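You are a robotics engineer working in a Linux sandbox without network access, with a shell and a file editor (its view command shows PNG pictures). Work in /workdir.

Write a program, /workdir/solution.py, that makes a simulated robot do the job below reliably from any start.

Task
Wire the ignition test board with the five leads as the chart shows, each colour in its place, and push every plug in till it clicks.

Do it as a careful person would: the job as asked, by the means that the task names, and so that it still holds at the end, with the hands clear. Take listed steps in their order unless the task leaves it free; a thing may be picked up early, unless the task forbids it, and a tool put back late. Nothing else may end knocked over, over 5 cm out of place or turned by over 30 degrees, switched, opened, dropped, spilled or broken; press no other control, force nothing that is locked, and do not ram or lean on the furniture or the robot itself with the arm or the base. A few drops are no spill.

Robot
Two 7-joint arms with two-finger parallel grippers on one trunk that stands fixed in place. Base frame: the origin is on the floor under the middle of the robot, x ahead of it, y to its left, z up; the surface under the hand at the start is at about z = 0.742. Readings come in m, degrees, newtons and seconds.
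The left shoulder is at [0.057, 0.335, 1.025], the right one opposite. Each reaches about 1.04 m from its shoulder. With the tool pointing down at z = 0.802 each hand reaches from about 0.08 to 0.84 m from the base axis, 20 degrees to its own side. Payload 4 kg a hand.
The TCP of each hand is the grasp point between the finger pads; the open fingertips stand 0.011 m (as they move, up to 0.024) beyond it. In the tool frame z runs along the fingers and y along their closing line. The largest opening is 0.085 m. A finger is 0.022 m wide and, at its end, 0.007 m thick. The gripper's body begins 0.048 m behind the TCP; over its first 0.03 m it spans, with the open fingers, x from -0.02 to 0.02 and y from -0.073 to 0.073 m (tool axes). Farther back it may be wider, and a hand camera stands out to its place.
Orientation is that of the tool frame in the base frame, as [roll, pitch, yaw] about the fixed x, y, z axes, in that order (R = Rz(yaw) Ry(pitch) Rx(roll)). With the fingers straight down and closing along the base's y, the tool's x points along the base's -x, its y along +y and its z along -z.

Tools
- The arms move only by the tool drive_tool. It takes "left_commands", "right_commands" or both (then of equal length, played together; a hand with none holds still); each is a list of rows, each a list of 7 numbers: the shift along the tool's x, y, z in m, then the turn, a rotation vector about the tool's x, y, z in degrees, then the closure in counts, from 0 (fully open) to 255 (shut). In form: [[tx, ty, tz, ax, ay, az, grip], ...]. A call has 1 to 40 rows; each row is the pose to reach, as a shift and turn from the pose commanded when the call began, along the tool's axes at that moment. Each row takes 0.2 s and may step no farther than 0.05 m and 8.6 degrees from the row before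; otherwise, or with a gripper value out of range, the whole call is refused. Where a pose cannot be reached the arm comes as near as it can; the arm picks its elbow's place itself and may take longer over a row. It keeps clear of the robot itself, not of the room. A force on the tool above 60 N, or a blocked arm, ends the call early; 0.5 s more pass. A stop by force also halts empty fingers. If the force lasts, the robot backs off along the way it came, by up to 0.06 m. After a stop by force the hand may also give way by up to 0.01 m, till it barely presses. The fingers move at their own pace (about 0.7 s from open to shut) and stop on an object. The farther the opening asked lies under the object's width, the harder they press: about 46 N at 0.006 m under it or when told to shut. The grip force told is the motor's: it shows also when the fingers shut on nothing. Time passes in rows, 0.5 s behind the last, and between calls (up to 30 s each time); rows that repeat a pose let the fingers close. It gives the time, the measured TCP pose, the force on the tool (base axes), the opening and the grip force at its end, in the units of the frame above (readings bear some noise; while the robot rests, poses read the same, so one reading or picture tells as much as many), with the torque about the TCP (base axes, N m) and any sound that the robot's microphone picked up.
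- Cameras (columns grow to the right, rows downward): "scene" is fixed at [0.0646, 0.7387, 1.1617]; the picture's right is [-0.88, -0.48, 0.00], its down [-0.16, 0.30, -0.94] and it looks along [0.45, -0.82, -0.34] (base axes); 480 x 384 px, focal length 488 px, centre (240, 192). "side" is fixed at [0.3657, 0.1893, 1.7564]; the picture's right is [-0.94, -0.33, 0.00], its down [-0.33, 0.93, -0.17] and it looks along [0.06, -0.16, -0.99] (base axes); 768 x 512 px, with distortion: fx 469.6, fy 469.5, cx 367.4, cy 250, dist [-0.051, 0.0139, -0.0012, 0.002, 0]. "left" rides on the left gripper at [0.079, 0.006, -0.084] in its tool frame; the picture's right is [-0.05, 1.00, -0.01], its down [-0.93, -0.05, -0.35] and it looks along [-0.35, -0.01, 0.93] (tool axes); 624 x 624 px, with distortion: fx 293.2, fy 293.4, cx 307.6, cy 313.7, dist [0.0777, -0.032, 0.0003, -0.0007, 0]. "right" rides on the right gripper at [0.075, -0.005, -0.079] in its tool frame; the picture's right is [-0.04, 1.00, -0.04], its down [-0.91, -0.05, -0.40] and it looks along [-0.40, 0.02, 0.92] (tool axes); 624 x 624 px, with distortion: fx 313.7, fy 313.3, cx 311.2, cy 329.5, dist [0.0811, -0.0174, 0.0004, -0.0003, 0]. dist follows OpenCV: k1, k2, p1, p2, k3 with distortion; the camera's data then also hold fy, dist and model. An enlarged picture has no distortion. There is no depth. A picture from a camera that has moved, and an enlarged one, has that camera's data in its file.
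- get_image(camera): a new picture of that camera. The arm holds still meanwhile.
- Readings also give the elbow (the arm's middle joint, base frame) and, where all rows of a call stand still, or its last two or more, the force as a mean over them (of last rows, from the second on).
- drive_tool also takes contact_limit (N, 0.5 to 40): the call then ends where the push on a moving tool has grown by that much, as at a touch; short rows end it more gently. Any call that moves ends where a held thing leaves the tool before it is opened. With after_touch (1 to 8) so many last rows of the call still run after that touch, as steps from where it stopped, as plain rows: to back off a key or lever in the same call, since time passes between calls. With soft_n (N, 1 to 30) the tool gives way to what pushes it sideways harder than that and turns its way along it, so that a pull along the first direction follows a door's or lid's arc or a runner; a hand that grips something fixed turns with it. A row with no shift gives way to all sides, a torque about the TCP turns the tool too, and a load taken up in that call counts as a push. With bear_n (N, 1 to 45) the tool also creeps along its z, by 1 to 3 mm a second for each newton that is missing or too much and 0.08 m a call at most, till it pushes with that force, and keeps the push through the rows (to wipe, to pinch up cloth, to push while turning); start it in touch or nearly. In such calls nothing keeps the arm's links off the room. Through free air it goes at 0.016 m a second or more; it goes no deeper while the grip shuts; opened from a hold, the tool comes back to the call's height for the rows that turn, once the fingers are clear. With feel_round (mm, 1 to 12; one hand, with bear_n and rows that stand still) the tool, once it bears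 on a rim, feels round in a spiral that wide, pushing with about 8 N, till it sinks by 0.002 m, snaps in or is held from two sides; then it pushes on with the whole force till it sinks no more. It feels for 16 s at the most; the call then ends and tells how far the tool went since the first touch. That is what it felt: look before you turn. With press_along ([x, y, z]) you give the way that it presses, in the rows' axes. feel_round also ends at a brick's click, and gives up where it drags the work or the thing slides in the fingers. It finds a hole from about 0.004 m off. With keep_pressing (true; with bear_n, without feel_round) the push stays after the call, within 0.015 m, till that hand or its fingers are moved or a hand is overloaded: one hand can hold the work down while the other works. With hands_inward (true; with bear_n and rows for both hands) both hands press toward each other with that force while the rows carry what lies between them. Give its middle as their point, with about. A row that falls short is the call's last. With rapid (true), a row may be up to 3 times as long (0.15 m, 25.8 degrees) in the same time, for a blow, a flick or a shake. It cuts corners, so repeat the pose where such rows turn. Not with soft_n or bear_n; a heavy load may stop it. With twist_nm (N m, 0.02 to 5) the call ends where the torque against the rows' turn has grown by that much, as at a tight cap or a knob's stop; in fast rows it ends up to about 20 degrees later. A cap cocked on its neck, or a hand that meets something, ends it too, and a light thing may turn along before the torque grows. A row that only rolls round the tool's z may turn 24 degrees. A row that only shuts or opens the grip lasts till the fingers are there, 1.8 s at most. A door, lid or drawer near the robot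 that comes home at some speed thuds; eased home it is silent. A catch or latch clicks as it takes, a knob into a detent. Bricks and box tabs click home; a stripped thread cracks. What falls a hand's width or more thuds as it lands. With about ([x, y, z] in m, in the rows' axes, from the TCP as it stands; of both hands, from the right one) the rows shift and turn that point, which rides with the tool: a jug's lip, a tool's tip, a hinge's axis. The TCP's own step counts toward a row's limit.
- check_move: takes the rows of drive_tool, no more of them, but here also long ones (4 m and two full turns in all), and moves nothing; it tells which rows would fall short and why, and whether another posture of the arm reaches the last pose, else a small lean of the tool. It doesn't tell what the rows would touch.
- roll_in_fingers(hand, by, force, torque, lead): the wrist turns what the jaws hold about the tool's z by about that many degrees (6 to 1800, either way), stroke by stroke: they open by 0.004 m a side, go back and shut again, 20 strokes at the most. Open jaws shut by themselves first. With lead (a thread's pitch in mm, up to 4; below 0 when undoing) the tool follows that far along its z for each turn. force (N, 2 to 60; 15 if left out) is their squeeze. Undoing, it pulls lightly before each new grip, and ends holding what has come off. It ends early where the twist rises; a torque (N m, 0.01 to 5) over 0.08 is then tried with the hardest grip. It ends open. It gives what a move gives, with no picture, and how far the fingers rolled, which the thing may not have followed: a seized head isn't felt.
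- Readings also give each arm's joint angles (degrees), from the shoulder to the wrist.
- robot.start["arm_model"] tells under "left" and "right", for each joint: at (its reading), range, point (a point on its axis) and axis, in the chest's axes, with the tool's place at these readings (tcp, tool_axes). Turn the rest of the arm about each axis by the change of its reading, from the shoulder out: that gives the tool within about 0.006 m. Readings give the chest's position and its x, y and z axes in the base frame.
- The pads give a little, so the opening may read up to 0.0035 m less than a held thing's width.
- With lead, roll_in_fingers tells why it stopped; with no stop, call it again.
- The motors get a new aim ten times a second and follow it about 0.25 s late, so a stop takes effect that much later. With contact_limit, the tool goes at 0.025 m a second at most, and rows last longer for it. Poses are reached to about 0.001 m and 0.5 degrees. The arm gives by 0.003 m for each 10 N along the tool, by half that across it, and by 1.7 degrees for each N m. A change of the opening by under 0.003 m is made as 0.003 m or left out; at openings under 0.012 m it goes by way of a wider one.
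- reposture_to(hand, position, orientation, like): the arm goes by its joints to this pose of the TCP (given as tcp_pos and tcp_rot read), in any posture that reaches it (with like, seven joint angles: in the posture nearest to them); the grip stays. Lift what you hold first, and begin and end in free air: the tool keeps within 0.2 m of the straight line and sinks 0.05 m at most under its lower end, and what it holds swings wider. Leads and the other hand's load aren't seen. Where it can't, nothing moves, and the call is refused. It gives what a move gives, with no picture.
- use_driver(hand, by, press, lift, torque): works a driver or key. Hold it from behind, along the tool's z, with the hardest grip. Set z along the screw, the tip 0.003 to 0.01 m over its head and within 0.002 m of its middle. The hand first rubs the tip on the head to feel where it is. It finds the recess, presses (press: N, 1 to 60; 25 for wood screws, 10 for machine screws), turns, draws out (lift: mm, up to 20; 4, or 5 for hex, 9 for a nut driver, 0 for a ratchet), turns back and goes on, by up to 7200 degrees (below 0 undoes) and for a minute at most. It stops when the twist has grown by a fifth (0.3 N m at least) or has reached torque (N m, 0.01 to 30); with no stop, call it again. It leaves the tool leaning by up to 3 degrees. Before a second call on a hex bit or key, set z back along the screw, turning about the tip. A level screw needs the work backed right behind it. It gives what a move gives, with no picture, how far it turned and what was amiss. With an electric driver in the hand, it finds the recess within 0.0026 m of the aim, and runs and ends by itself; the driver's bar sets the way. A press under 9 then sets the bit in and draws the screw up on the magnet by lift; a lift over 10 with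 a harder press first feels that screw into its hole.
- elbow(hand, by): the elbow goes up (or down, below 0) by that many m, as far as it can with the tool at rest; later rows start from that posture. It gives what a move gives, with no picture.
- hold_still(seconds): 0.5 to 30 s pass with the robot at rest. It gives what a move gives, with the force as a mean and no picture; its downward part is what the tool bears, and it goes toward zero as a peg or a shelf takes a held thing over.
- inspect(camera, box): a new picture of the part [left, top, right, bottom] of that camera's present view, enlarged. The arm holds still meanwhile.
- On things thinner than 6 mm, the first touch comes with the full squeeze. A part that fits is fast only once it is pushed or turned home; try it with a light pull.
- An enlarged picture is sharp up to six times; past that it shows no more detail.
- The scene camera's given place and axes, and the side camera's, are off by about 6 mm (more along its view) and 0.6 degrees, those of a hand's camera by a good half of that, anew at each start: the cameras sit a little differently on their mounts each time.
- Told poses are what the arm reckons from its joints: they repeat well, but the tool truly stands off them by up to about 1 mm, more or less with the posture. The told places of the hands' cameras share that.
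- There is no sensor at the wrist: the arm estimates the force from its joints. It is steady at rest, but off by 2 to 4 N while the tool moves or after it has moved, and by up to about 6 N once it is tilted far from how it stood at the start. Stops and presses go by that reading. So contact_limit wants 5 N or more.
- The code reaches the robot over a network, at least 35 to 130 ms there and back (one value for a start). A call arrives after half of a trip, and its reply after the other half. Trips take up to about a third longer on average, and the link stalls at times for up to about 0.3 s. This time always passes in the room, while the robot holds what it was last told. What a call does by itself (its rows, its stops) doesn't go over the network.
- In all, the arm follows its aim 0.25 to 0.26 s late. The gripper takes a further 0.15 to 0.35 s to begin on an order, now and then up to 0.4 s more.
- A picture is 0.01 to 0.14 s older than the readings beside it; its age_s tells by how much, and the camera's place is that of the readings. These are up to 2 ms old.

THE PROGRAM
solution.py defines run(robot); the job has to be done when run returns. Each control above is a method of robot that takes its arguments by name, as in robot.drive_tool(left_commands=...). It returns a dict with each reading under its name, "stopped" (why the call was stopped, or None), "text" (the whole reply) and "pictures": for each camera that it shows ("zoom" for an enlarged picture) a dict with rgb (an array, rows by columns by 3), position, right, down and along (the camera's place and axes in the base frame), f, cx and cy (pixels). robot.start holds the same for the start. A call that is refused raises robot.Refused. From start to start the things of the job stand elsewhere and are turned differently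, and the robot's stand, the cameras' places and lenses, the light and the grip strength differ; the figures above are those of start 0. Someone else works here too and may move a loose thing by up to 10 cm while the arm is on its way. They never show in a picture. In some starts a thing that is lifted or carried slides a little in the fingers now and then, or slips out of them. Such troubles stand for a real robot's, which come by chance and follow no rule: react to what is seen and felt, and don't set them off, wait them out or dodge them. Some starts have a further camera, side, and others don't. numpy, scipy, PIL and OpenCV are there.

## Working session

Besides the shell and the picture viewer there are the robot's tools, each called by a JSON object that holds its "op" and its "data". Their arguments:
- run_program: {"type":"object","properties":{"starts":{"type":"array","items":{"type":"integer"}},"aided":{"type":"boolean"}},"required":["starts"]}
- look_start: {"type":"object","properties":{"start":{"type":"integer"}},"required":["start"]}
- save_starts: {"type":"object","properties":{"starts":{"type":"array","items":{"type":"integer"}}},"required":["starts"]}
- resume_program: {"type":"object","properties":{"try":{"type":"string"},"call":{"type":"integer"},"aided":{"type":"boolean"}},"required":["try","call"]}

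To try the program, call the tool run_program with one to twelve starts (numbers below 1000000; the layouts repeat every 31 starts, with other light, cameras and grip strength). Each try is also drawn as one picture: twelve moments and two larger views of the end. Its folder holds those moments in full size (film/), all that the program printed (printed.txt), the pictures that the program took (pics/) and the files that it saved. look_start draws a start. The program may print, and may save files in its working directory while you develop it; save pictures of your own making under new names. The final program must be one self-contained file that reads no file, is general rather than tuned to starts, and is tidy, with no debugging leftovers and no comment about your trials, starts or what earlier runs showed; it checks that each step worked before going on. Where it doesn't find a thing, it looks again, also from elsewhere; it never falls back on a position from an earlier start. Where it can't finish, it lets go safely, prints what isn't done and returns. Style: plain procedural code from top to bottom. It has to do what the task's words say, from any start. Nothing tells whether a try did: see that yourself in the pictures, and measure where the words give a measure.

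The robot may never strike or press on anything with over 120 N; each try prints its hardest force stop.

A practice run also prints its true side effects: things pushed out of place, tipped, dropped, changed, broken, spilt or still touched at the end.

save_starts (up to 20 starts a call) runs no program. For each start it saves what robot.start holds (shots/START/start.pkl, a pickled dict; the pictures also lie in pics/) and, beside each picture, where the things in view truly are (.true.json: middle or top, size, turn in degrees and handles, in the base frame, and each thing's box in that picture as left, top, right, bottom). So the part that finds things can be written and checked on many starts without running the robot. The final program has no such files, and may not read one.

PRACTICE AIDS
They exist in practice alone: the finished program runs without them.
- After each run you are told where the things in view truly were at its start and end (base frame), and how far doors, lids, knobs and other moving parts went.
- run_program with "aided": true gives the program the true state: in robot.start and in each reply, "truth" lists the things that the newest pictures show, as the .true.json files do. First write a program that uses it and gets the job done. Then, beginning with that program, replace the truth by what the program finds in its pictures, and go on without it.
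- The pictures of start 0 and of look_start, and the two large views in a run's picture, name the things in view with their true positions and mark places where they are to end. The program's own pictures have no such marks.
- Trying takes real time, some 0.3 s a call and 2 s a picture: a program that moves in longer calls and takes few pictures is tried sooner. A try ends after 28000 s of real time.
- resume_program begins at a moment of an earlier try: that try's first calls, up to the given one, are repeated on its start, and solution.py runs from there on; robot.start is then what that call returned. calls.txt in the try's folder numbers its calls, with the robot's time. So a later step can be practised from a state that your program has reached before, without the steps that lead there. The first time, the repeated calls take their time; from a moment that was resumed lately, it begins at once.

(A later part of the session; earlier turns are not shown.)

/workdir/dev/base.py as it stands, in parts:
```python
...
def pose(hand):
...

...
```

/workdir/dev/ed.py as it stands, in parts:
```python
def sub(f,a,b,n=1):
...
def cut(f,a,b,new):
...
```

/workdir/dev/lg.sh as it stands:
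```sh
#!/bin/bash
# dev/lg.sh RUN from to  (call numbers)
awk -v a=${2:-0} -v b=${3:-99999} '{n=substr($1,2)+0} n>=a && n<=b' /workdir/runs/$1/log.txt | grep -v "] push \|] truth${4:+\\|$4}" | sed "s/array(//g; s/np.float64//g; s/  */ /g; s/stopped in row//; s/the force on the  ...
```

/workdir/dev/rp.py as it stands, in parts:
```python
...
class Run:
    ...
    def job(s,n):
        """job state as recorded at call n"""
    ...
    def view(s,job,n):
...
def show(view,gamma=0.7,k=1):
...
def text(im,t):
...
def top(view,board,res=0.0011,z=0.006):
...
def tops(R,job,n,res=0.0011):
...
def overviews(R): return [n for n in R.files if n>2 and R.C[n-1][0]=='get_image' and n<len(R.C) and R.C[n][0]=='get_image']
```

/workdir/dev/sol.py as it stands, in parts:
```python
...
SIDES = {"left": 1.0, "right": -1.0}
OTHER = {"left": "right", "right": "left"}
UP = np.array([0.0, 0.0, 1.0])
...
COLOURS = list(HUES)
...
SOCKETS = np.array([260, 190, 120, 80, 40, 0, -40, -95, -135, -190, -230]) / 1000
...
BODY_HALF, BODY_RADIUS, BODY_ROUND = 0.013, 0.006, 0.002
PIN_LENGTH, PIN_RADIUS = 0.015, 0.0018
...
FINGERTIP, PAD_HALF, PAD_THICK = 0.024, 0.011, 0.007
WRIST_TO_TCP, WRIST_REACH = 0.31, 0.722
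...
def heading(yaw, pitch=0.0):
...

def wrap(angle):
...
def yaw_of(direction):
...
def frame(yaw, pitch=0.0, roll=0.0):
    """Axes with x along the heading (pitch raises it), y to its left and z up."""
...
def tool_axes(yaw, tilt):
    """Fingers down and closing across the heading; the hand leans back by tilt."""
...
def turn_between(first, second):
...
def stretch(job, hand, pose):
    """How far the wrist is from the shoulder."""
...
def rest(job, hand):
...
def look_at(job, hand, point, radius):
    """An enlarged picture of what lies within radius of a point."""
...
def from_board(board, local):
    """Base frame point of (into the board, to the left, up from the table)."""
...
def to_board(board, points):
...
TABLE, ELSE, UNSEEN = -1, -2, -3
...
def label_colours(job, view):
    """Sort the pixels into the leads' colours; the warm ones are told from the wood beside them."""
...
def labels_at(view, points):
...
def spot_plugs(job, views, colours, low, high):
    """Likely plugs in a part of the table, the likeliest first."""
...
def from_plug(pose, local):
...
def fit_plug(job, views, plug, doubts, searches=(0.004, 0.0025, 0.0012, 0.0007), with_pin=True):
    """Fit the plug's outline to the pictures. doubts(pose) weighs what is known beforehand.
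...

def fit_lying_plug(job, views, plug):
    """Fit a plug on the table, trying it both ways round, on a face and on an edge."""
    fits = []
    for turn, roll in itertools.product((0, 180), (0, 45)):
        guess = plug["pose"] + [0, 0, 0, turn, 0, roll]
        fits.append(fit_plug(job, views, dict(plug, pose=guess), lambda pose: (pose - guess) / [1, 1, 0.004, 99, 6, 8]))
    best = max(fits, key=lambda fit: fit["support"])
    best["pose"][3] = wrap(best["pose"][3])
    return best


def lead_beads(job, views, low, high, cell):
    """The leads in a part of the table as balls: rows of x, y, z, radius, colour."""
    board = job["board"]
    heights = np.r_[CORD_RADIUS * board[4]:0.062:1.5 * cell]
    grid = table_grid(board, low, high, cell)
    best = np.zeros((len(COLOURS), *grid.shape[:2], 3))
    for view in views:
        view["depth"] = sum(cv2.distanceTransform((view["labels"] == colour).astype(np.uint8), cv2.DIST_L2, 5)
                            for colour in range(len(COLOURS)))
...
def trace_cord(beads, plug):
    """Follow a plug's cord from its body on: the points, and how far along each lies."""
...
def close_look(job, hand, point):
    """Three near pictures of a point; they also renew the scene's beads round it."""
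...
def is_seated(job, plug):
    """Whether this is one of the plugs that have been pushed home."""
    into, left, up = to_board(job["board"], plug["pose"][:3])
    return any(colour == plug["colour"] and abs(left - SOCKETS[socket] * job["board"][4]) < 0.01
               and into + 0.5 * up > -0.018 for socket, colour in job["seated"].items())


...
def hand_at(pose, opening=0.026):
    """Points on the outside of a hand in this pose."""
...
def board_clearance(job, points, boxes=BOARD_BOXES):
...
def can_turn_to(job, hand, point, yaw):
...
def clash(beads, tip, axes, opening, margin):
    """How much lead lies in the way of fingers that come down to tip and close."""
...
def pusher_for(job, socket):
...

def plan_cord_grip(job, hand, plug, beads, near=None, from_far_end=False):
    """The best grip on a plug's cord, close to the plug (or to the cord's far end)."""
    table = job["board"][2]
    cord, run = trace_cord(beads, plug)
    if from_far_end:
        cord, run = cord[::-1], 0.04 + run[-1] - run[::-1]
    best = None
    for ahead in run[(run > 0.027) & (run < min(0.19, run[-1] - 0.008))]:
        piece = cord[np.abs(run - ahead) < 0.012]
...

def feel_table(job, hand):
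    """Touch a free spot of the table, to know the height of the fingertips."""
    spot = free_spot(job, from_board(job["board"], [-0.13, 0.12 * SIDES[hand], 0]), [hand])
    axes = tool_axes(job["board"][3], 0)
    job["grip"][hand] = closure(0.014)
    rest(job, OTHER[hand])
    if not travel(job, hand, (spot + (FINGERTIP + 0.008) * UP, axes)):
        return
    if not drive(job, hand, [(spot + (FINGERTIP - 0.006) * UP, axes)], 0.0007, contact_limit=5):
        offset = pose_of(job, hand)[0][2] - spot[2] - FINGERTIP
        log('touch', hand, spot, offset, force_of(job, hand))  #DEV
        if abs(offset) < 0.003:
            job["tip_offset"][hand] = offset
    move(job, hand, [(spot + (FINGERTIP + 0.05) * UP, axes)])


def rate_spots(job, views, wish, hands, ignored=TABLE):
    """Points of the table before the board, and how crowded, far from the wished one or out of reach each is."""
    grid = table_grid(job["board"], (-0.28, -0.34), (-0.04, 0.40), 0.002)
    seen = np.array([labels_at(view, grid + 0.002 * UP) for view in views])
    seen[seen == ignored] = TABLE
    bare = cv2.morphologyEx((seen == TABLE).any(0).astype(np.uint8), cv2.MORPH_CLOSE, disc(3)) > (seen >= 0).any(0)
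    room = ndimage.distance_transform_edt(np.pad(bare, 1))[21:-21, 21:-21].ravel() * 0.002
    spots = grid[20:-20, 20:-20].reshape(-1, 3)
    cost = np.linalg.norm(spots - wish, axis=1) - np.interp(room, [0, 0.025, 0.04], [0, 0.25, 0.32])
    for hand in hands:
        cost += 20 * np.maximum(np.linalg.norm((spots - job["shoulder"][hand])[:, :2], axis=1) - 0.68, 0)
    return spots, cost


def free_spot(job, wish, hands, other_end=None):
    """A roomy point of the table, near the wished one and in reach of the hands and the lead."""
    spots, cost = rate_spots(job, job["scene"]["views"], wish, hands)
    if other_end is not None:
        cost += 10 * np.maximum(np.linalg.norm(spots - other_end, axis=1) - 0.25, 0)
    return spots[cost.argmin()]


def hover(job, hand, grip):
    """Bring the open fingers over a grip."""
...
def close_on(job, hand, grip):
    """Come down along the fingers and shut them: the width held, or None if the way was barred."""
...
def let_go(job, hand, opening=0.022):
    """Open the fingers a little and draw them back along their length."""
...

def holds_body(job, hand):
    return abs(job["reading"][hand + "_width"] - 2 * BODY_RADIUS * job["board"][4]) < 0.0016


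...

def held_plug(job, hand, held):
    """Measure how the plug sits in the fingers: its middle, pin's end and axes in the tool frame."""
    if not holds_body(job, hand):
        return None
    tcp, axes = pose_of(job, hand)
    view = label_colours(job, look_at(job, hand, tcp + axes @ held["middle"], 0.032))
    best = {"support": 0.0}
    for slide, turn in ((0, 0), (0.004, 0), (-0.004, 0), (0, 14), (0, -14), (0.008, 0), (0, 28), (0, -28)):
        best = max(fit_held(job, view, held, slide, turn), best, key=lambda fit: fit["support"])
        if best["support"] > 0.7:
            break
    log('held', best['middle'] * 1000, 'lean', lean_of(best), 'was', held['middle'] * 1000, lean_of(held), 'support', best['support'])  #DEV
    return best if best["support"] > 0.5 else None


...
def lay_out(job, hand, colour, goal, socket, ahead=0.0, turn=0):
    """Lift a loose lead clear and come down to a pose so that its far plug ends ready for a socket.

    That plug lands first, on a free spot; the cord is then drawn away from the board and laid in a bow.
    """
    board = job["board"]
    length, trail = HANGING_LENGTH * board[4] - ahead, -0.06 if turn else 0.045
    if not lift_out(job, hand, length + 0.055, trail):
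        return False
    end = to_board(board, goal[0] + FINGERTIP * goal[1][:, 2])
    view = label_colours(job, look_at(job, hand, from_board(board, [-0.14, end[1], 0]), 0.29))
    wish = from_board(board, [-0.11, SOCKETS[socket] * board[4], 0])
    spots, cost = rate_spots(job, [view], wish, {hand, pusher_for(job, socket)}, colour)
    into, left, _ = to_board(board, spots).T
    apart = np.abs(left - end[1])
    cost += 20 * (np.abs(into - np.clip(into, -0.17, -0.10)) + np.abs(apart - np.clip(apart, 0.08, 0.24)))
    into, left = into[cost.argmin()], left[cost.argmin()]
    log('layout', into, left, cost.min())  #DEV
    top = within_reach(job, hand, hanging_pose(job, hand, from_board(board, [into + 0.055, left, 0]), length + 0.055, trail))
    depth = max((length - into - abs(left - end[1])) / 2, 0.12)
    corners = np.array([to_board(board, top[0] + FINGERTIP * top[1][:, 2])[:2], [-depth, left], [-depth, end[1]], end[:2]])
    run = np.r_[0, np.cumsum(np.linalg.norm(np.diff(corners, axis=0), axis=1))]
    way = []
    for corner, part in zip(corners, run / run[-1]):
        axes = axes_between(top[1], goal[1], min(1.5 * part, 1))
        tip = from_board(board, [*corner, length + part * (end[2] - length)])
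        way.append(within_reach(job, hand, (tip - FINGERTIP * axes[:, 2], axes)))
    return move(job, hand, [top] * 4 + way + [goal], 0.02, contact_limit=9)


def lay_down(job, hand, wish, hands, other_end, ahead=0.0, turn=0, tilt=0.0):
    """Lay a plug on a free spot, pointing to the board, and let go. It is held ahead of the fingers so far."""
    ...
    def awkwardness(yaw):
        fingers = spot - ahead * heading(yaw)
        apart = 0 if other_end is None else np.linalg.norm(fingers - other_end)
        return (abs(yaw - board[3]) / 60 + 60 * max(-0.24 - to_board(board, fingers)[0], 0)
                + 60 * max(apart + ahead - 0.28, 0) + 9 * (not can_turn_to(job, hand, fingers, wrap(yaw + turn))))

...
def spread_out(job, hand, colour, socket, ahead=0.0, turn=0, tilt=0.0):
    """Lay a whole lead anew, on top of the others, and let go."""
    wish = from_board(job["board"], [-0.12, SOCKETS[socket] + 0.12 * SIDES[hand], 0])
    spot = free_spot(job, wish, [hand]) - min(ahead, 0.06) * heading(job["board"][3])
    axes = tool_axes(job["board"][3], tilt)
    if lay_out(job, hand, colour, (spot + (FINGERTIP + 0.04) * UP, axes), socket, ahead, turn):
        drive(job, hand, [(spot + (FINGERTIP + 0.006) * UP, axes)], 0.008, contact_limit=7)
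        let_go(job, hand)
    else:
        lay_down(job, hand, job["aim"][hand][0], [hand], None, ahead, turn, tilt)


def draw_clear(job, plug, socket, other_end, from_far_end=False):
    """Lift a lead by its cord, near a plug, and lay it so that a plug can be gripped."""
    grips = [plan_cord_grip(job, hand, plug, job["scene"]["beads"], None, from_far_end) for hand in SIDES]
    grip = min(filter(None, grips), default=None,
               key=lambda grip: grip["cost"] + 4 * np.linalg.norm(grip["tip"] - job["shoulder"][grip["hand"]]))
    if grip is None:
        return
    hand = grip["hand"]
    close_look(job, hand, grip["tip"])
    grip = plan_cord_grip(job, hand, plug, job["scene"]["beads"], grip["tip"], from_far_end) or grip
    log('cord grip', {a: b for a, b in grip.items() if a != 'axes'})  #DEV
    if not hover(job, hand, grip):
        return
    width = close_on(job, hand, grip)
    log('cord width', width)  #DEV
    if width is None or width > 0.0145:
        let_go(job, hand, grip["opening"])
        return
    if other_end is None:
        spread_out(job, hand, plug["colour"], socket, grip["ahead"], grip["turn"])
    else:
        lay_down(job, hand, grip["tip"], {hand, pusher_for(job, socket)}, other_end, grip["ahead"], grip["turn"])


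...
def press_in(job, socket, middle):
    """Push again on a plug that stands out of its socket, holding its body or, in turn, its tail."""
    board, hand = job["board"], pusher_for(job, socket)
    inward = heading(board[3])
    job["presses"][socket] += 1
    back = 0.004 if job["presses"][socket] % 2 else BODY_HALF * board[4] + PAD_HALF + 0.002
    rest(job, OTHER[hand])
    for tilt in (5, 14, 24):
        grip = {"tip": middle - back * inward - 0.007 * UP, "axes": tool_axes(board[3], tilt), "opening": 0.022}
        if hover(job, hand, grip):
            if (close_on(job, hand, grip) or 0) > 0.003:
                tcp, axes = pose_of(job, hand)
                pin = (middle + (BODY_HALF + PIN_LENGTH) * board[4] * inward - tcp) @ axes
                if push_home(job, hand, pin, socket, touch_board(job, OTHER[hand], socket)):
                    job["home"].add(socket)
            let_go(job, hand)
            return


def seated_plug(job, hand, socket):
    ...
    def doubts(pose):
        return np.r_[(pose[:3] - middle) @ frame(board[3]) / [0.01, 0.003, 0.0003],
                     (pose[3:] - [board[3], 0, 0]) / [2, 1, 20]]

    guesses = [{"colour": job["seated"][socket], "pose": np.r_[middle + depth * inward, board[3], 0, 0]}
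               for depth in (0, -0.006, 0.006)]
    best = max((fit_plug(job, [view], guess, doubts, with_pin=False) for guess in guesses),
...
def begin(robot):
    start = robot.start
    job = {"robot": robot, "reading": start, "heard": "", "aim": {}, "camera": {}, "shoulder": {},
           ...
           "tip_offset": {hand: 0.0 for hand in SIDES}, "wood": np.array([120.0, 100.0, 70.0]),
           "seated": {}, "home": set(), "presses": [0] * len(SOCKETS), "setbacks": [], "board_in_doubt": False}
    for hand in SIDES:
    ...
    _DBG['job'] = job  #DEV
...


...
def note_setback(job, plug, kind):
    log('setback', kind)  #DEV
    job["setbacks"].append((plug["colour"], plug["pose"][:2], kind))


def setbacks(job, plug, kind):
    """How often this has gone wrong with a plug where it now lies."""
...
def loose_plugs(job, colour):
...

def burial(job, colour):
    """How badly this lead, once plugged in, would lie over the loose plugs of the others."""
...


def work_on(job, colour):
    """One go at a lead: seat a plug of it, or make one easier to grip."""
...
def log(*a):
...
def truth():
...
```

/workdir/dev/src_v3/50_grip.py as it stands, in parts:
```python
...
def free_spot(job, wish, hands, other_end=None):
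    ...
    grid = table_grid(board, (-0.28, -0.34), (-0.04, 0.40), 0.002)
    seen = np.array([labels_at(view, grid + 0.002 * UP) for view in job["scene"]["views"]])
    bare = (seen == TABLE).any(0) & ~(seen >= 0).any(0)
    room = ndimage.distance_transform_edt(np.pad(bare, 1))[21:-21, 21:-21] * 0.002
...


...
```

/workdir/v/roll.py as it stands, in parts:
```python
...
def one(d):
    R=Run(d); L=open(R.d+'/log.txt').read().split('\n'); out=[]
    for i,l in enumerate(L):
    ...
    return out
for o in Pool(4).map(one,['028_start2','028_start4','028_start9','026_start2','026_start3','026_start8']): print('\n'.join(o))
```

```bash
cd /workdir && python3 - <<'E'
import sys; sys.path.insert(0,'dev')
from ed import *
cut('50_grip.py','def holds_body','def held_plug','''def held_roll(job, hand):
    """How a plug's body is rolled between the fingers: held by two faces, by two edges, or (None) not held."""
    radius = job["reading"][hand + "_width"] / job["board"][4] / 2
    if abs(radius - BODY_RADIUS) < 0.0008:
        return 0
    return 45 if abs(radius - np.sqrt(2) * BODY_RADIUS) < 0.0005 else None


def holds_body(job, hand):
    return held_roll(job, hand) is not None


def fit_held(job, view, held, slide=0.0, turn=0.0, with_pin=True):
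    """Fit the plug in the fingers, beginning from where it was, slid and turned so much."""
    tcp, axes = view["tool"]
    middle, rolled = held["middle"] + [slide, 0, 0], [0, 0, held_roll(job, view["hand"]) or 0]
    turned = axes @ Rotation.from_euler("y", turn, degrees=True).as_matrix() @ held["axes"]
    angles = Rotation.from_matrix(turned).as_euler("ZYX", degrees=True) * [1, -1, 1] + rolled

    def doubts(pose):
        return np.r_[((pose[:3] - tcp) @ axes - middle) / [0.002, 0.001, 0.001],
                     turn_between(turned, frame(*pose[3:] - rolled)) / [0.3, 4, 0.3]]

    plug = {"colour": held["colour"], "pose": np.r_[tcp + axes @ middle, angles]}
    plug = fit_plug(job, [view], plug, doubts, (0.003, 0.0015, 0.001, 0.0005), with_pin)
    pin = from_plug(plug["pose"], [(BODY_HALF + PIN_LENGTH) * job["board"][4], 0, 0])
    return {"colour": held["colour"], "middle": (plug["pose"][:3] - tcp) @ axes, "pin": (pin - tcp) @ axes,
            "axes": axes.T @ frame(*plug["pose"][3:] - rolled), "support": plug["support"]}


''')
sub('60_insert.py','''                     (pose[3:] - [board[3], 0, 0]) / [2, 1, 20]]

    guesses = [{"colour": job["seated"][socket], "pose": np.r_[middle + depth * inward, board[3], 0, 0]}
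               for depth in (0, -0.006, 0.006)]''','''                     (pose[3:] - [board[3], 0, 20]) / [2, 1, 40]]

    guesses = [{"colour": job["seated"][socket], "pose": np.r_[middle + depth * inward, board[3], 0, roll]}
               for depth in (0, -0.006, 0.006) for roll in (0, 45)]''')
sub('60_insert.py','"opening": 0.022}','"opening": 0.025}')
E
cat src/*.py dev/wrap.py > dev/sol.py; cat > v/lo.py <<'E'
import sys,re; sys.path.insert(0,'dev')
from rp import *
ims=[]
for d in ('028_start2','028_start4','028_start9'):
    R=Run(d); L=open(R.d+'/log.txt').read().split('\n'); ov=overviews(R)
    for l in L:
        if 'TAKE' in l: col=S.COLOURS.index(l.split()[2])
        m=re.match(r'\[(\d+)\] layout (\S+) (\S+) (\S+)',l)
        if m and (col>=3):
            n=int(m[1]); job=R.job(n); v=S.label_colours(job,R.view(job,n)); B=job['board']
            a=top(v,B,0.0016)
            grid=S.from_board(B,np.stack([*np.meshgrid(-np.arange(-0.03,0.36,0.0016),-np.arange(-0.42,0.36,0.0016),indexing='ij'),np.full(a.shape[:2],0.002)],-1))
            lab=S.labels_at(v,grid); pal=np.array([[0,0,0],[128,128,128],[255,255,255],[0,0,255],[0,140,255],[0,220,220],[0,200,0],[255,0,0]],np.uint8)
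            b=pal[lab+3]
            nx=min([k for k in ov if k>n],default=None)
            c=tops(R,R.job(nx),nx,0.0016) if nx else a*0
            for i in (a,b,c): cv2.circle(i,(int((0.42-float(m[3]))/0.0016),int((0.03-float(m[2]))/0.0016)),8,(255,0,255),1)
            ims.append(np.hstack([text(a,d[-1]+':'+str(n)+' '+m[4]),b,c]))
cv2.imwrite('v/a.png',np.vstack(ims[:7]))
E
python3 v/lo.py
```

```text
(no output)
```

View /workdir/v/a.png

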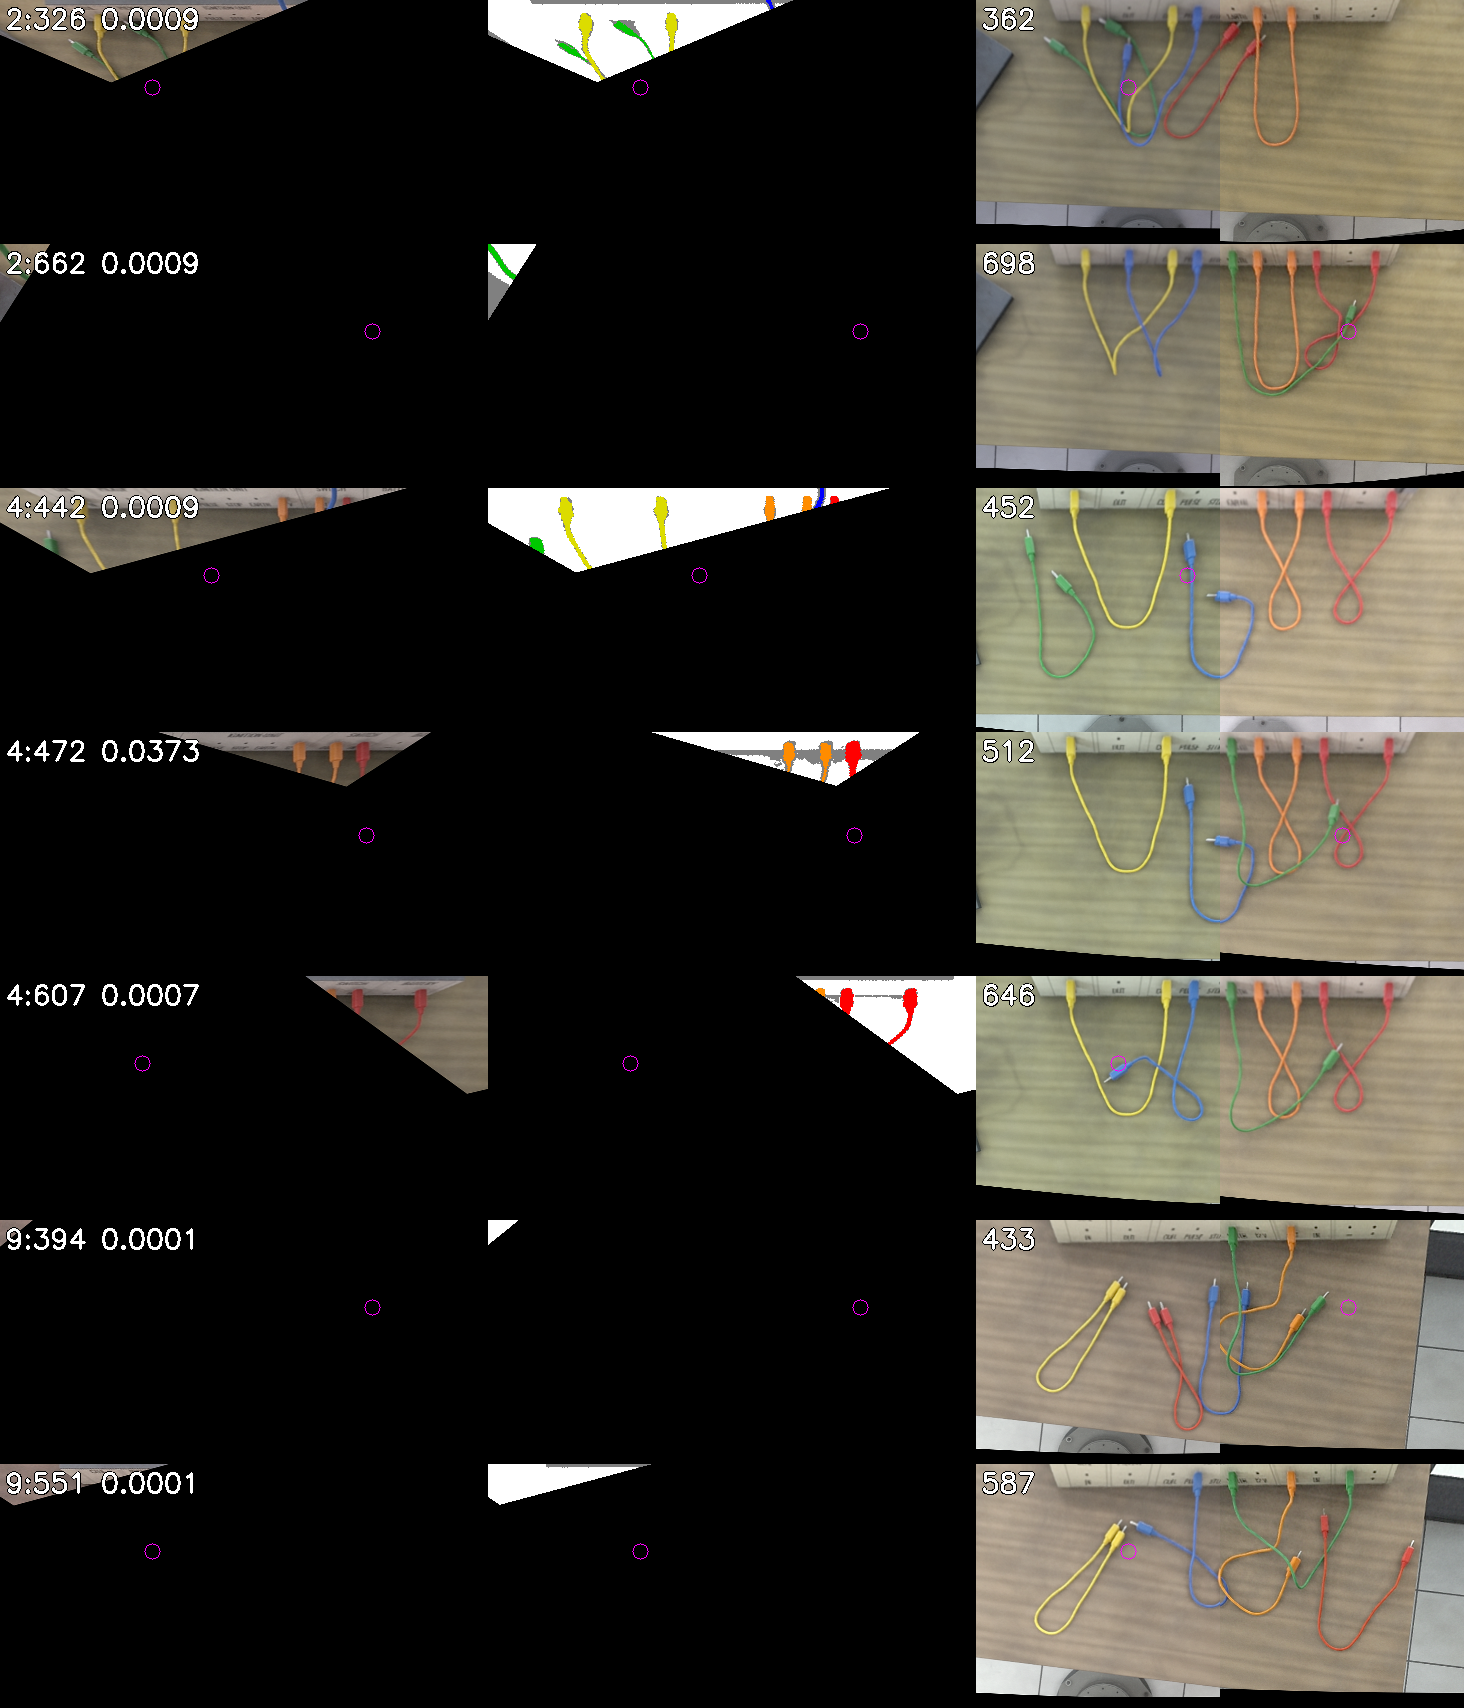

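```bash
cd /workdir && python3 dev/story.py runs/028_start2 runs/028_start4 | cut -c1-120; dev/lg.sh 028_start2 699 770 "scene\|stop"
```

```text
== runs/028_start2
58 o(-122,-210,6 y-0) 7r out(-110,-8 c0.03) *
121 o(-106,-6,10 y-7) 6r *
179 y(-42,118,6 y-15) 2l out(-110,242 c0.00) felt6.4 *
237 y(-96,228,16 y-7) 0l *
292 b(-90,-130,6 y-37) 3r blocked
307 b(-54,-132,6 y-67) 3r out(-110,176 c0.00) *
363 b(-54,178,6 y-15) 1l felt6.2 *
422 r(-44,-24,6 y-52) 8r blocked cord 2.0 out(-110,-126 c0.00)
458 r(-76,-138,6 y15) 10r out(-110,-126 c0.00) *
513 r(-132,-162,6 y83) 8r width 0.0156 missed
537 r(-132,-160,10 y83) 8r width 0.0156 missed
560 r(-132,-160,6 y83) 8r missed cord 2.4 lay(-92,-258 y-7)
593 r(-98,-278,6 y-37) 8r *
643 g(-52,276,6 y45) 5r out(-110,-176 c0.00) *
699 g(-78,-182,10 y-37) 9r blocked cord 0.0 lay(-174,-188 y-82)
732 g(-80,-180,10 y-22) 9r blocked cord None
762 g(-80,-180,6 y-30) 9r blocked cord 0.0 lay(-174,-188 y-82)
797 g(-82,-180,10 y-30) 9r blocked cord 0.0 lay(-176,-186 y-82)
831 g(-82,-180,10 y-37) 9r blocked cord 0.0 lay(-176,-186 y-82)
864 g(-80,-182,10 y-37) 9r blocked cord 0.0 lay(-210,-130 y-82)
900 g(-194,-124,6 y-67) 9r * SEATS
== runs/028_start4
60 o(-54,-192,6 y-11) 7r out(-110,-16 c0.02) *
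118 o(-104,-24,11 y34) 6r *
176 y(-98,112,11 y-11) 2l out(-110,264 c0.00) *
235 y(-100,250,6 y19) 0l *
293 r(-28,8,6 y20) 8r out(-110,-234 c0.00) *
348 r(-114,-236,6 y-93) 10r *
401 b(-92,-96,6 y-153) 3l blocked
416 b(-72,-132,6 y12) 3l blocked cord 2.7 out(-110,82 c0.00)
453 g(-138,278,38 y42) 5l out(-136,-166 c0.04) *
513 g(-108,-152,23 y-3) 9r blocked
528 g(-108,-150,23 y-11) 9r unseen
543 g(-34,0,30 y4) 9r unseen
558 g(-106,-150,23 y-11) 9r blocked
573 g(-106,-152,23 y-11) 9r blocked
588 b(-72,80,6 y12) 3l out(-110,192 c0.00) *
647 b(-128,192,17 y132) 1r blocked cord 6.0 lay(-150,172 y4)
683 b(-146,178,11 y4) 1l width 0.0171 missed
708 b(-144,178,11 y4) 1l width 0.0171 missed
735 b(-146,176,6 y4) 1l missed cord 8.1 lay(-232,190 y79)
770 b(-232,188,6 y79) 1l width 0.0171 missed
794 b(-230,190,6 y79) 1l width 0.0171 missed
819 g(-106,-148,11 y-33) 9r width 0.0177 missed
843 b(-228,190,6 y72) 1l missed cord 2.7 lay(-240,94 y79)
879 g(-102,-146,11 y-33) 9r width 0.0171 missed
903 b(-226,84,6 y42) 1l slid1.8 *
975 g(-104,-150,11 y-41) 9r missed cord 2.1 lay(-208,-128 y-71) LIMIT
[699] TAKE green [-0.078 -0.182 0.010] -37.2 9 right
[708] close [([ 0.450, -0.316, 0.749, -26.3, -11.2, 4.2]), 1.1, 0.8)]
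[708] grip 9 {cost: 37.3, blocked: 51.9, shift: 0.0, opening: 0.015, depth: 0.002, tilt: -5.2, yaw: -26.3}
[708] grip None {cost: 37.3, blocked: 51.9, shift: 0.0, opening: 0.015, depth: 0.002, tilt: -5.2, yaw: -26.3}
[708] setback blocked
[715] cord grip {cost: (2.0), blocked: (0.062), tip: [ 0.385, -0.270, 0.755]), opening: 0.017, ahead: (0.079), turn: 0, hand: right}
[720] down [ 0.221 -0.068 -0.724] [0.3 0.8 3.5]
[721] cord width 0.000
[721] lay [-0.174 -0.188 0. ] -82.2
[732] TAKE green [-0.08 -0.18 0.010] -22.2 9 right
[741] close [([ 0.45 , -0.317, 0.749, -28.2, -11.5, 4.4]), 1.2, 0.79)]
[741] grip 9 {cost: 41.8, blocked: 58.4, shift: 0.0, opening: 0.015, depth: 0.002, tilt: -5.5, yaw: -28.2}
[741] grip None {cost: 41.8, blocked: 58.4, shift: 0.0, opening: 0.015, depth: 0.002, tilt: -5.5, yaw: -28.2}
[741] setback blocked
[748] cord grip {cost: (17.8), blocked: (20.3), tip: [ 0.363, -0.231 , 0.741]), opening: 0.013, ahead: (0.124), turn: 0, hand: right}
[754] down [-0.085 0.722 -3.3 ] [0. 0.6 3.7]
[754] cord width None
[762] TAKE green [-0.08 -0.18 0.005] -29.7 9 right
```

```bash
cd /workdir && dev/lg.sh 028_start4 513 587 "stop"; cat > v/cg.py <<'E'
import sys,re; sys.path.insert(0,'dev')
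from rp import *
rows=[]
for a in sys.argv[1:]:
    d,n=a.split(':'); n=int(n); R=Run(d); job=R.job(n)
    ks=[k for k in R.files if k<=n][-3:]
    rows.append(np.hstack([text(cv2.resize(show(R.view(job,k))[::-1,::-1].copy(),(520,520)),k) for k in ks]))
cv2.imwrite('v/a.png',np.vstack(rows))
E
python3 v/cg.py 028_start2:708 028_start2:715 028_start4:522
```

```text
[513] scene b1.7 b1.5 g1.4 r1.1 r1.1 r1.3 r1.0 y0.94 r1.2 r1.2 y1.2 r1.2 y1.2 r1.1 r1.1 r0.82 o1.1 r0.76 y1.0 o1.0
[513] TAKE green [-0.108 -0.152 0.023] -3.2 9 right
[522] close [([ 0.542, -0.145, 0.767, 172.3 , 7.3, 17.8]), 0.77, 0.36)]
[522] grip 9 None
[522] grip None None
[522] setback blocked
[528] scene b1.7 b1.6 g1.4 r1.1 r1.0 r1.2 r1.0 r1.2 r1.2 r1.2 r1.1 y1.2 r1.1 o1.0 y1.1 r0.83 y1.0 y1.0
[528] TAKE green [-0.108 -0.15 0.023] -10.7 9 right
[537] close [([ 0.543, -0.146, 0.768, 5.1 , -7.5, -21.1]), 0.78, 0.32)]
[537] setback unseen
[543] scene b1.7 g1.7 b1.4 r1.2 r1.4 r1.4 g1.3 r1.1 r1.3 r1.3 r1.3 r1.3 g1.0 r1.0 o1.1 r0.86 r1.1 o1.1 r0.99 r0.77 r0.74 b0.77 o1.0
[543] TAKE green [-0.034 0. 0.030] 4.2 9 right
[552] close []
[552] setback unseen
[558] scene b1.7 b1.4 g1.4 y1.4 r1.2 r1.2 r0.94 y1.1 y0.92 o1.1 r0.80 y1.0 r0.85 y1.0
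[558] TAKE green [-0.106 -0.15 0.023] -10.7 9 right
[567] close [([ 0.542, -0.144, 0.767, 164.2, 6.1, 6.9 ]), 0.84, 0.49)]
[567] grip 9 {cost: 8.9, blocked: 10.6, shift: 0.0, opening: 0.025, depth: 0.006, tilt: 15.1, yaw: 164.2}
[567] grip None {cost: 8.9, blocked: 10.6, shift: 0.0, opening: 0.025, depth: 0.006, tilt: 15.1, yaw: 164.2}
[567] setback blocked
[573] scene b1.7 b1.5 r1.4 g1.4 r1.1 r1.1 r1.0 r1.0 r1.2 r1.2 r1.1 y1.1 r0.85 r1.0 y1.1 o1.1 o1.0 y0.90 y1.0
[573] TAKE green [-0.106 -0.152 0.023] -10.7 9 right
[582] close [([ 0.542, -0.144, 0.768, 164.5, 5.7, 5.3]), 0.82, 0.49)]
[582] grip 9 {cost: 19.6, blocked: 25.9, shift: 0.0, opening: 0.024, depth: 0.006, tilt: 14.7, yaw: 164.5}
[582] grip None {cost: 19.6, blocked: 25.9, shift: 0.0, opening: 0.024, depth: 0.006, tilt: 14.7, yaw: 164.5}
[582] setback blocked
```

View /workdir/v/a.png

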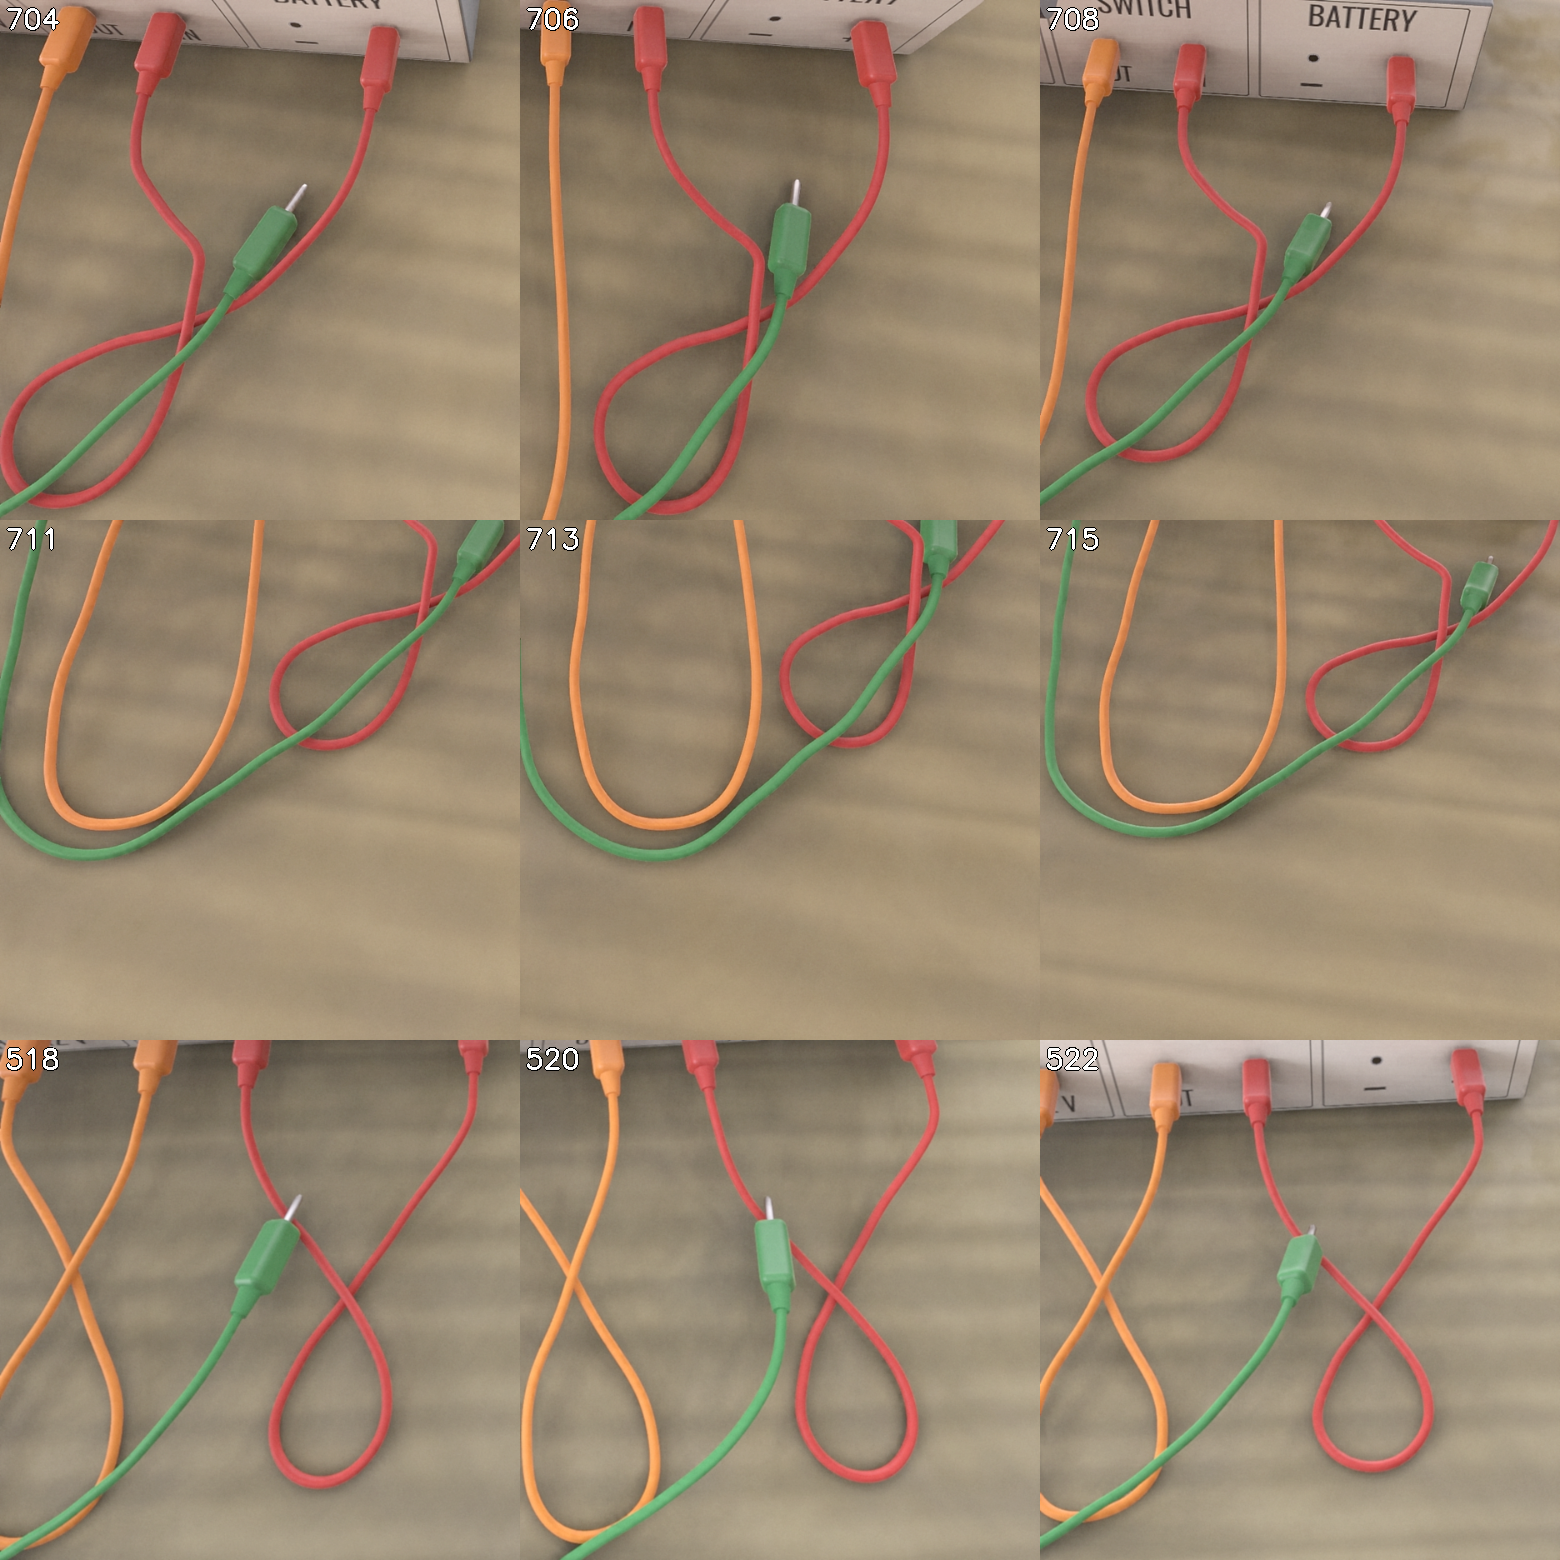

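```bash
cd /workdir && python3 - <<'E'
import sys; sys.path.insert(0,'dev')
from ed import *
cut('40_leads.py','def fit_lying_plug','def lead_beads','''def fit_lying_plug(job, views, plug):
    """Fit a plug on the table, trying it both ways round, on a face and on an edge, level and then tipped."""
    best = {"support": -1}
    for swing, pitch in ((0, 0), (0, 22), (0, -22), (18, 10), (-18, 10)):
        for turn, roll in itertools.product((0, 180), (0, 45)):
            guess = plug["pose"] + [0, 0, 0, turn + swing, pitch, roll]
            fit = fit_plug(job, views, dict(plug, pose=guess), lambda pose: (pose - guess) / [1, 1, 0.004, 99, 7, 8])
            best = max(best, fit, key=lambda fit: fit["support"])
        if best["support"] > 0.72:
            break
    best["pose"][3] = wrap(best["pose"][3])
    return best


''')
sub('40_leads.py','into + 0.5 * up > -0.018','into + 0.8 * up > -0.02')
cut('50_grip.py','def plan_cord_grip','def feel_table','''def plan_cord_grip(job, hand, plug, from_far_end):
    """The best grip on a plug's cord, close to the plug (or to the cord's far end)."""
    table, beads = job["board"][2], job["scene"]["beads"]
    cord, run = trace_cord(beads, plug)
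    if from_far_end:
        cord, run = cord[::-1], 0.04 + run[-1] - run[::-1]
    best = None
    for ahead in run[(run > 0.027) & (run < min(0.19, run[-1] - 0.008))]:
        piece = cord[np.abs(run - ahead) < 0.012]
        middle = piece.mean(0)
        others = beads[np.linalg.norm(beads[:, :2] - middle[:2], axis=1) < 0.04]
        apart = cKDTree(cord[np.abs(run - ahead) < 0.025, :2]).query(others[:, :2])[0]
        others = others[(others[:, 4] != plug["colour"]) | (apart > 0.0045)]
        effort = (25 * ahead + 4 * np.linalg.norm(middle - job["shoulder"][hand])
                  + 8 * setbacks(job, dict(plug, pose=middle), "cord"))
        for turn, height in itertools.product((0, 180), {-0.0004, max(piece[:, 2].min() - table - 0.007, -0.0004)}):
            yaw = wrap(yaw_of(piece[0] - piece[-1]) + turn)
            axes = tool_axes(yaw, 0)
            low = np.r_[middle[:2], table + height]
            pose = low + FINGERTIP * UP, axes
            if (not can_turn_to(job, hand, low, yaw) or stretch(job, hand, pose) > WRIST_REACH - 0.012
                    or board_clearance(job, hand_at(pose)) < 0.004):
                continue
            for opening, shift in ((0.017, 0), (0.013, 0), (0.013, 0.003), (0.013, -0.003)):
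                tip = low + shift * axes[:, 1]
                blocked = clash(others, tip, axes, opening, 0.001) + 9 * (shift != 0 and ahead < 0.037)
                cost = effort + 0.7 * blocked + turn / 180 + 80 * (0.017 - opening + abs(shift) + height)
                if best is None or cost < best["cost"]:
                    best = {"cost": cost, "blocked": blocked, "tip": tip, "axes": axes, "opening": opening,
                            "ahead": ahead, "turn": turn, "hand": hand}
    return best


''')
cut('50_grip.py','def draw_clear',None,'''def choose_cord_grip(job, plug, from_far_end):
    """A grip on a plug's cord that is still the best once its place has been seen from near."""
    seen_at = [] if from_far_end else [plug["pose"][:3] - 0.015 * heading(plug["pose"][3])]
    while True:
        grips = [plan_cord_grip(job, hand, plug, from_far_end) for hand in SIDES]
        grip = min(filter(None, grips), default=None, key=lambda grip: grip["cost"])
        if grip is None or len(seen_at) > 3 or any(np.linalg.norm(grip["tip"] - at) < 0.045 for at in seen_at):
            return grip
        close_look(job, grip["hand"], grip["tip"])
        seen_at.append(grip["tip"])


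def draw_clear(job, plug, socket, other_end, from_far_end=False):
    """Lift a lead by its cord, near a plug, and lay it so that a plug can be gripped."""
    grip = choose_cord_grip(job, plug, from_far_end)
    log('cord grip', grip and {a: b for a, b in grip.items() if a != 'axes'})  #DEV
    if grip is None:
        return
    hand = grip["hand"]
    note_setback(job, dict(plug, pose=grip["tip"]), "cord")
    rest(job, OTHER[hand])
    if not hover(job, hand, grip):
        return
    width = close_on(job, hand, grip)
    log('cord width', width)  #DEV
    if width is None or not 0.0008 < width < 0.0145:
        let_go(job, hand, grip["opening"])
    elif other_end is None:
        spread_out(job, hand, plug["colour"], socket, grip["ahead"], grip["turn"])
    else:
        lay_down(job, hand, grip["tip"], {hand, pusher_for(job, socket)}, other_end, grip["ahead"], grip["turn"])
''')
sub('50_grip.py','''def rate_spots(job, views, wish, hands, ignored=TABLE):''','''def rate_spots(job, wish, hands, ignored):''')
sub('50_grip.py','''grid + 0.002 * UP) for view in views])
    seen[seen''','''grid + 0.002 * UP) for view in job["scene"]["views"]])
    seen[seen''')
sub('50_grip.py','''def free_spot(job, wish, hands, other_end=None):''','''def free_spot(job, wish, hands, other_end=None, ignored=TABLE):''')
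sub('50_grip.py','''rate_spots(job, job["scene"]["views"], wish, hands)''','''rate_spots(job, wish, hands, ignored)''')
sub('50_grip.py','''    view = label_colours(job, look_at(job, hand, from_board(board, [-0.14, end[1], 0]), 0.29))
    wish = from_board(board, [-0.11, SOCKETS[socket] * board[4], 0])
    spots, cost = rate_spots(job, [view], wish,''','''    wish = from_board(board, [-0.10, SOCKETS[socket] * board[4], 0])
    spots, cost = rate_spots(job, wish,''')
sub('50_grip.py','np.clip(into, -0.17, -0.10)','np.clip(into, -0.17, -0.085)')
sub('50_grip.py','[into + 0.055, left, 0]','[into + 0.03, left, 0]')
sub('50_grip.py','''spot = free_spot(job, wish, [hand]) - min''','''spot = free_spot(job, wish, [hand], None, colour) - min''')
sub('50_grip.py','max(apart + ahead - 0.28, 0)','max(apart + ahead - 0.31, 0)')
cut('90_main.py','def burial','def work_on','''def hindrance(job, colour):
    """How much this lead, once plugged in, would be in the way: a wide bow leaves room inside it."""
    board = job["board"]
    ends = SOCKETS[job["chart"][COLOURS[colour]]] * board[4]
    cost = -15 * np.ptp(ends)
    for other in set(range(len(COLOURS))) - {colour}:
        places = [to_board(board, plug["pose"][:3]) for plug in loose_plugs(job, other)]
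        cost += 0.7 * sum(into > -0.2 and np.abs(ends - left).min() < 0.035 for into, left, _ in places) ** 2
    return cost


''')
sub('90_main.py','burial(job, colour)','hindrance(job, colour)')
sub('90_main.py',"    log('setback', kind)  #DEV","    kind != 'cord' and log('setback', kind)  #DEV")
E
cat src/*.py dev/wrap.py > dev/sol.py; cat > v/mp.py <<'E'
import sys,re,time; sys.path.insert(0,'dev')
from rp import *
for a in sys.argv[1:]:
    d,n,c=a.split(':'); n=int(n); R=Run(d); job=R.job(n); c=S.COLOURS.index(c)
    ov=max(k for k in overviews(R) if k<n); views=[S.label_colours(job,R.view(job,k)) for k in (ov,ov+1)]
    low, high = (-0.42, -0.44), (0.0, 0.50)
    job['scene']={'views':views,'plugs':S.spot_plugs(job,views,range(5),low,high),'beads':S.lead_beads(job,views,low,high,0.0015)}
    job['setbacks']=[]
    p=S.loose_plugs(job,c)[0]
    vs=[S.label_colours(job,R.view(job,k)) for k in [k for k in R.files if k<=n][-3:]]
    spot=S.to_board(job['board'],p['pose'][:3])[:2]
    for o in S.spot_plugs(job,vs,[c],spot-0.06,spot+0.06)[:3]:
        t=time.time(); f=S.fit_lying_plug(job,vs,o); print(o['pose'],f['pose'],f['support'],time.time()-t)
    print([(t['centre'],t['yaw']+90,t['tilt']) for t in R.truth(n) if t['name']==S.COLOURS[c]+' plug'])
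    t=time.time(); print([S.plan_cord_grip(job,h,f,False) for h in ['right']],time.time()-t)
E
python3 v/mp.py 028_start4:522:green 028_start4:537:green 028_start4:567:green 028_start2:708:green
```

```text
[  0.5417  -0.1461   0.7696 176.7982   0.       0.    ] [  0.5424  -0.1445   0.7684 164.3494   6.1597   5.76  ] 0.5102974828375286 2.2863035202026367
[([0.553, -0.148, 0.766], 136.0, 71), ([0.634, 0.011, 0.777], 5.0, 91)]
[None] 0.00027632713317871094
[   0.5417   -0.1461    0.7696 -175.7018    0.        0.    ] [  0.5428  -0.1454   0.7697 168.0386  13.826   18.4568] 0.5620437956204379 2.3145978450775146
[([0.553, -0.148, 0.766], 136.0, 71), ([0.634, 0.011, 0.777], 5.0, 91)]
[None] 0.0002732276916503906
[  0.5416  -0.1441   0.7696 161.7982   0.       0.    ] [  0.5424  -0.1447   0.7676 164.2506   6.3455   8.053 ] 0.4771689497716895 2.371098041534424
[([0.553, -0.148, 0.766], 136.0, 71), ([0.634, 0.011, 0.777], 5.0, 91)]
[None] 0.00025391578674316406
[  0.4525  -0.3182   0.752  -29.7916   0.       0.    ] [  0.4504  -0.3165   0.7492 -26.1954 -11.2317   4.0091] 0.8642659279778393 0.5106496810913086
[([0.544, -0.148, 0.77], -7.0, 91), ([0.452, -0.317, 0.75], -26.0, 79)]
[{'cost': np.float64(7.273871120433962), 'blocked': np.float64(2.610620569672882), 'tip': array([ 0.3606, -0.2295,  0.7414]), 'axes': array([[-0.574 ,  0.8188,  0.    ],
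       [ 0.8188,  0.574 ,  0.    ],
       [ 0.    ,  0.    , -1.    ]]), 'opening': 0.013, 'ahead': np.float64(0.12873792915595472), 'turn': 0, 'hand': 'right'}] 0.040799856185913086
```

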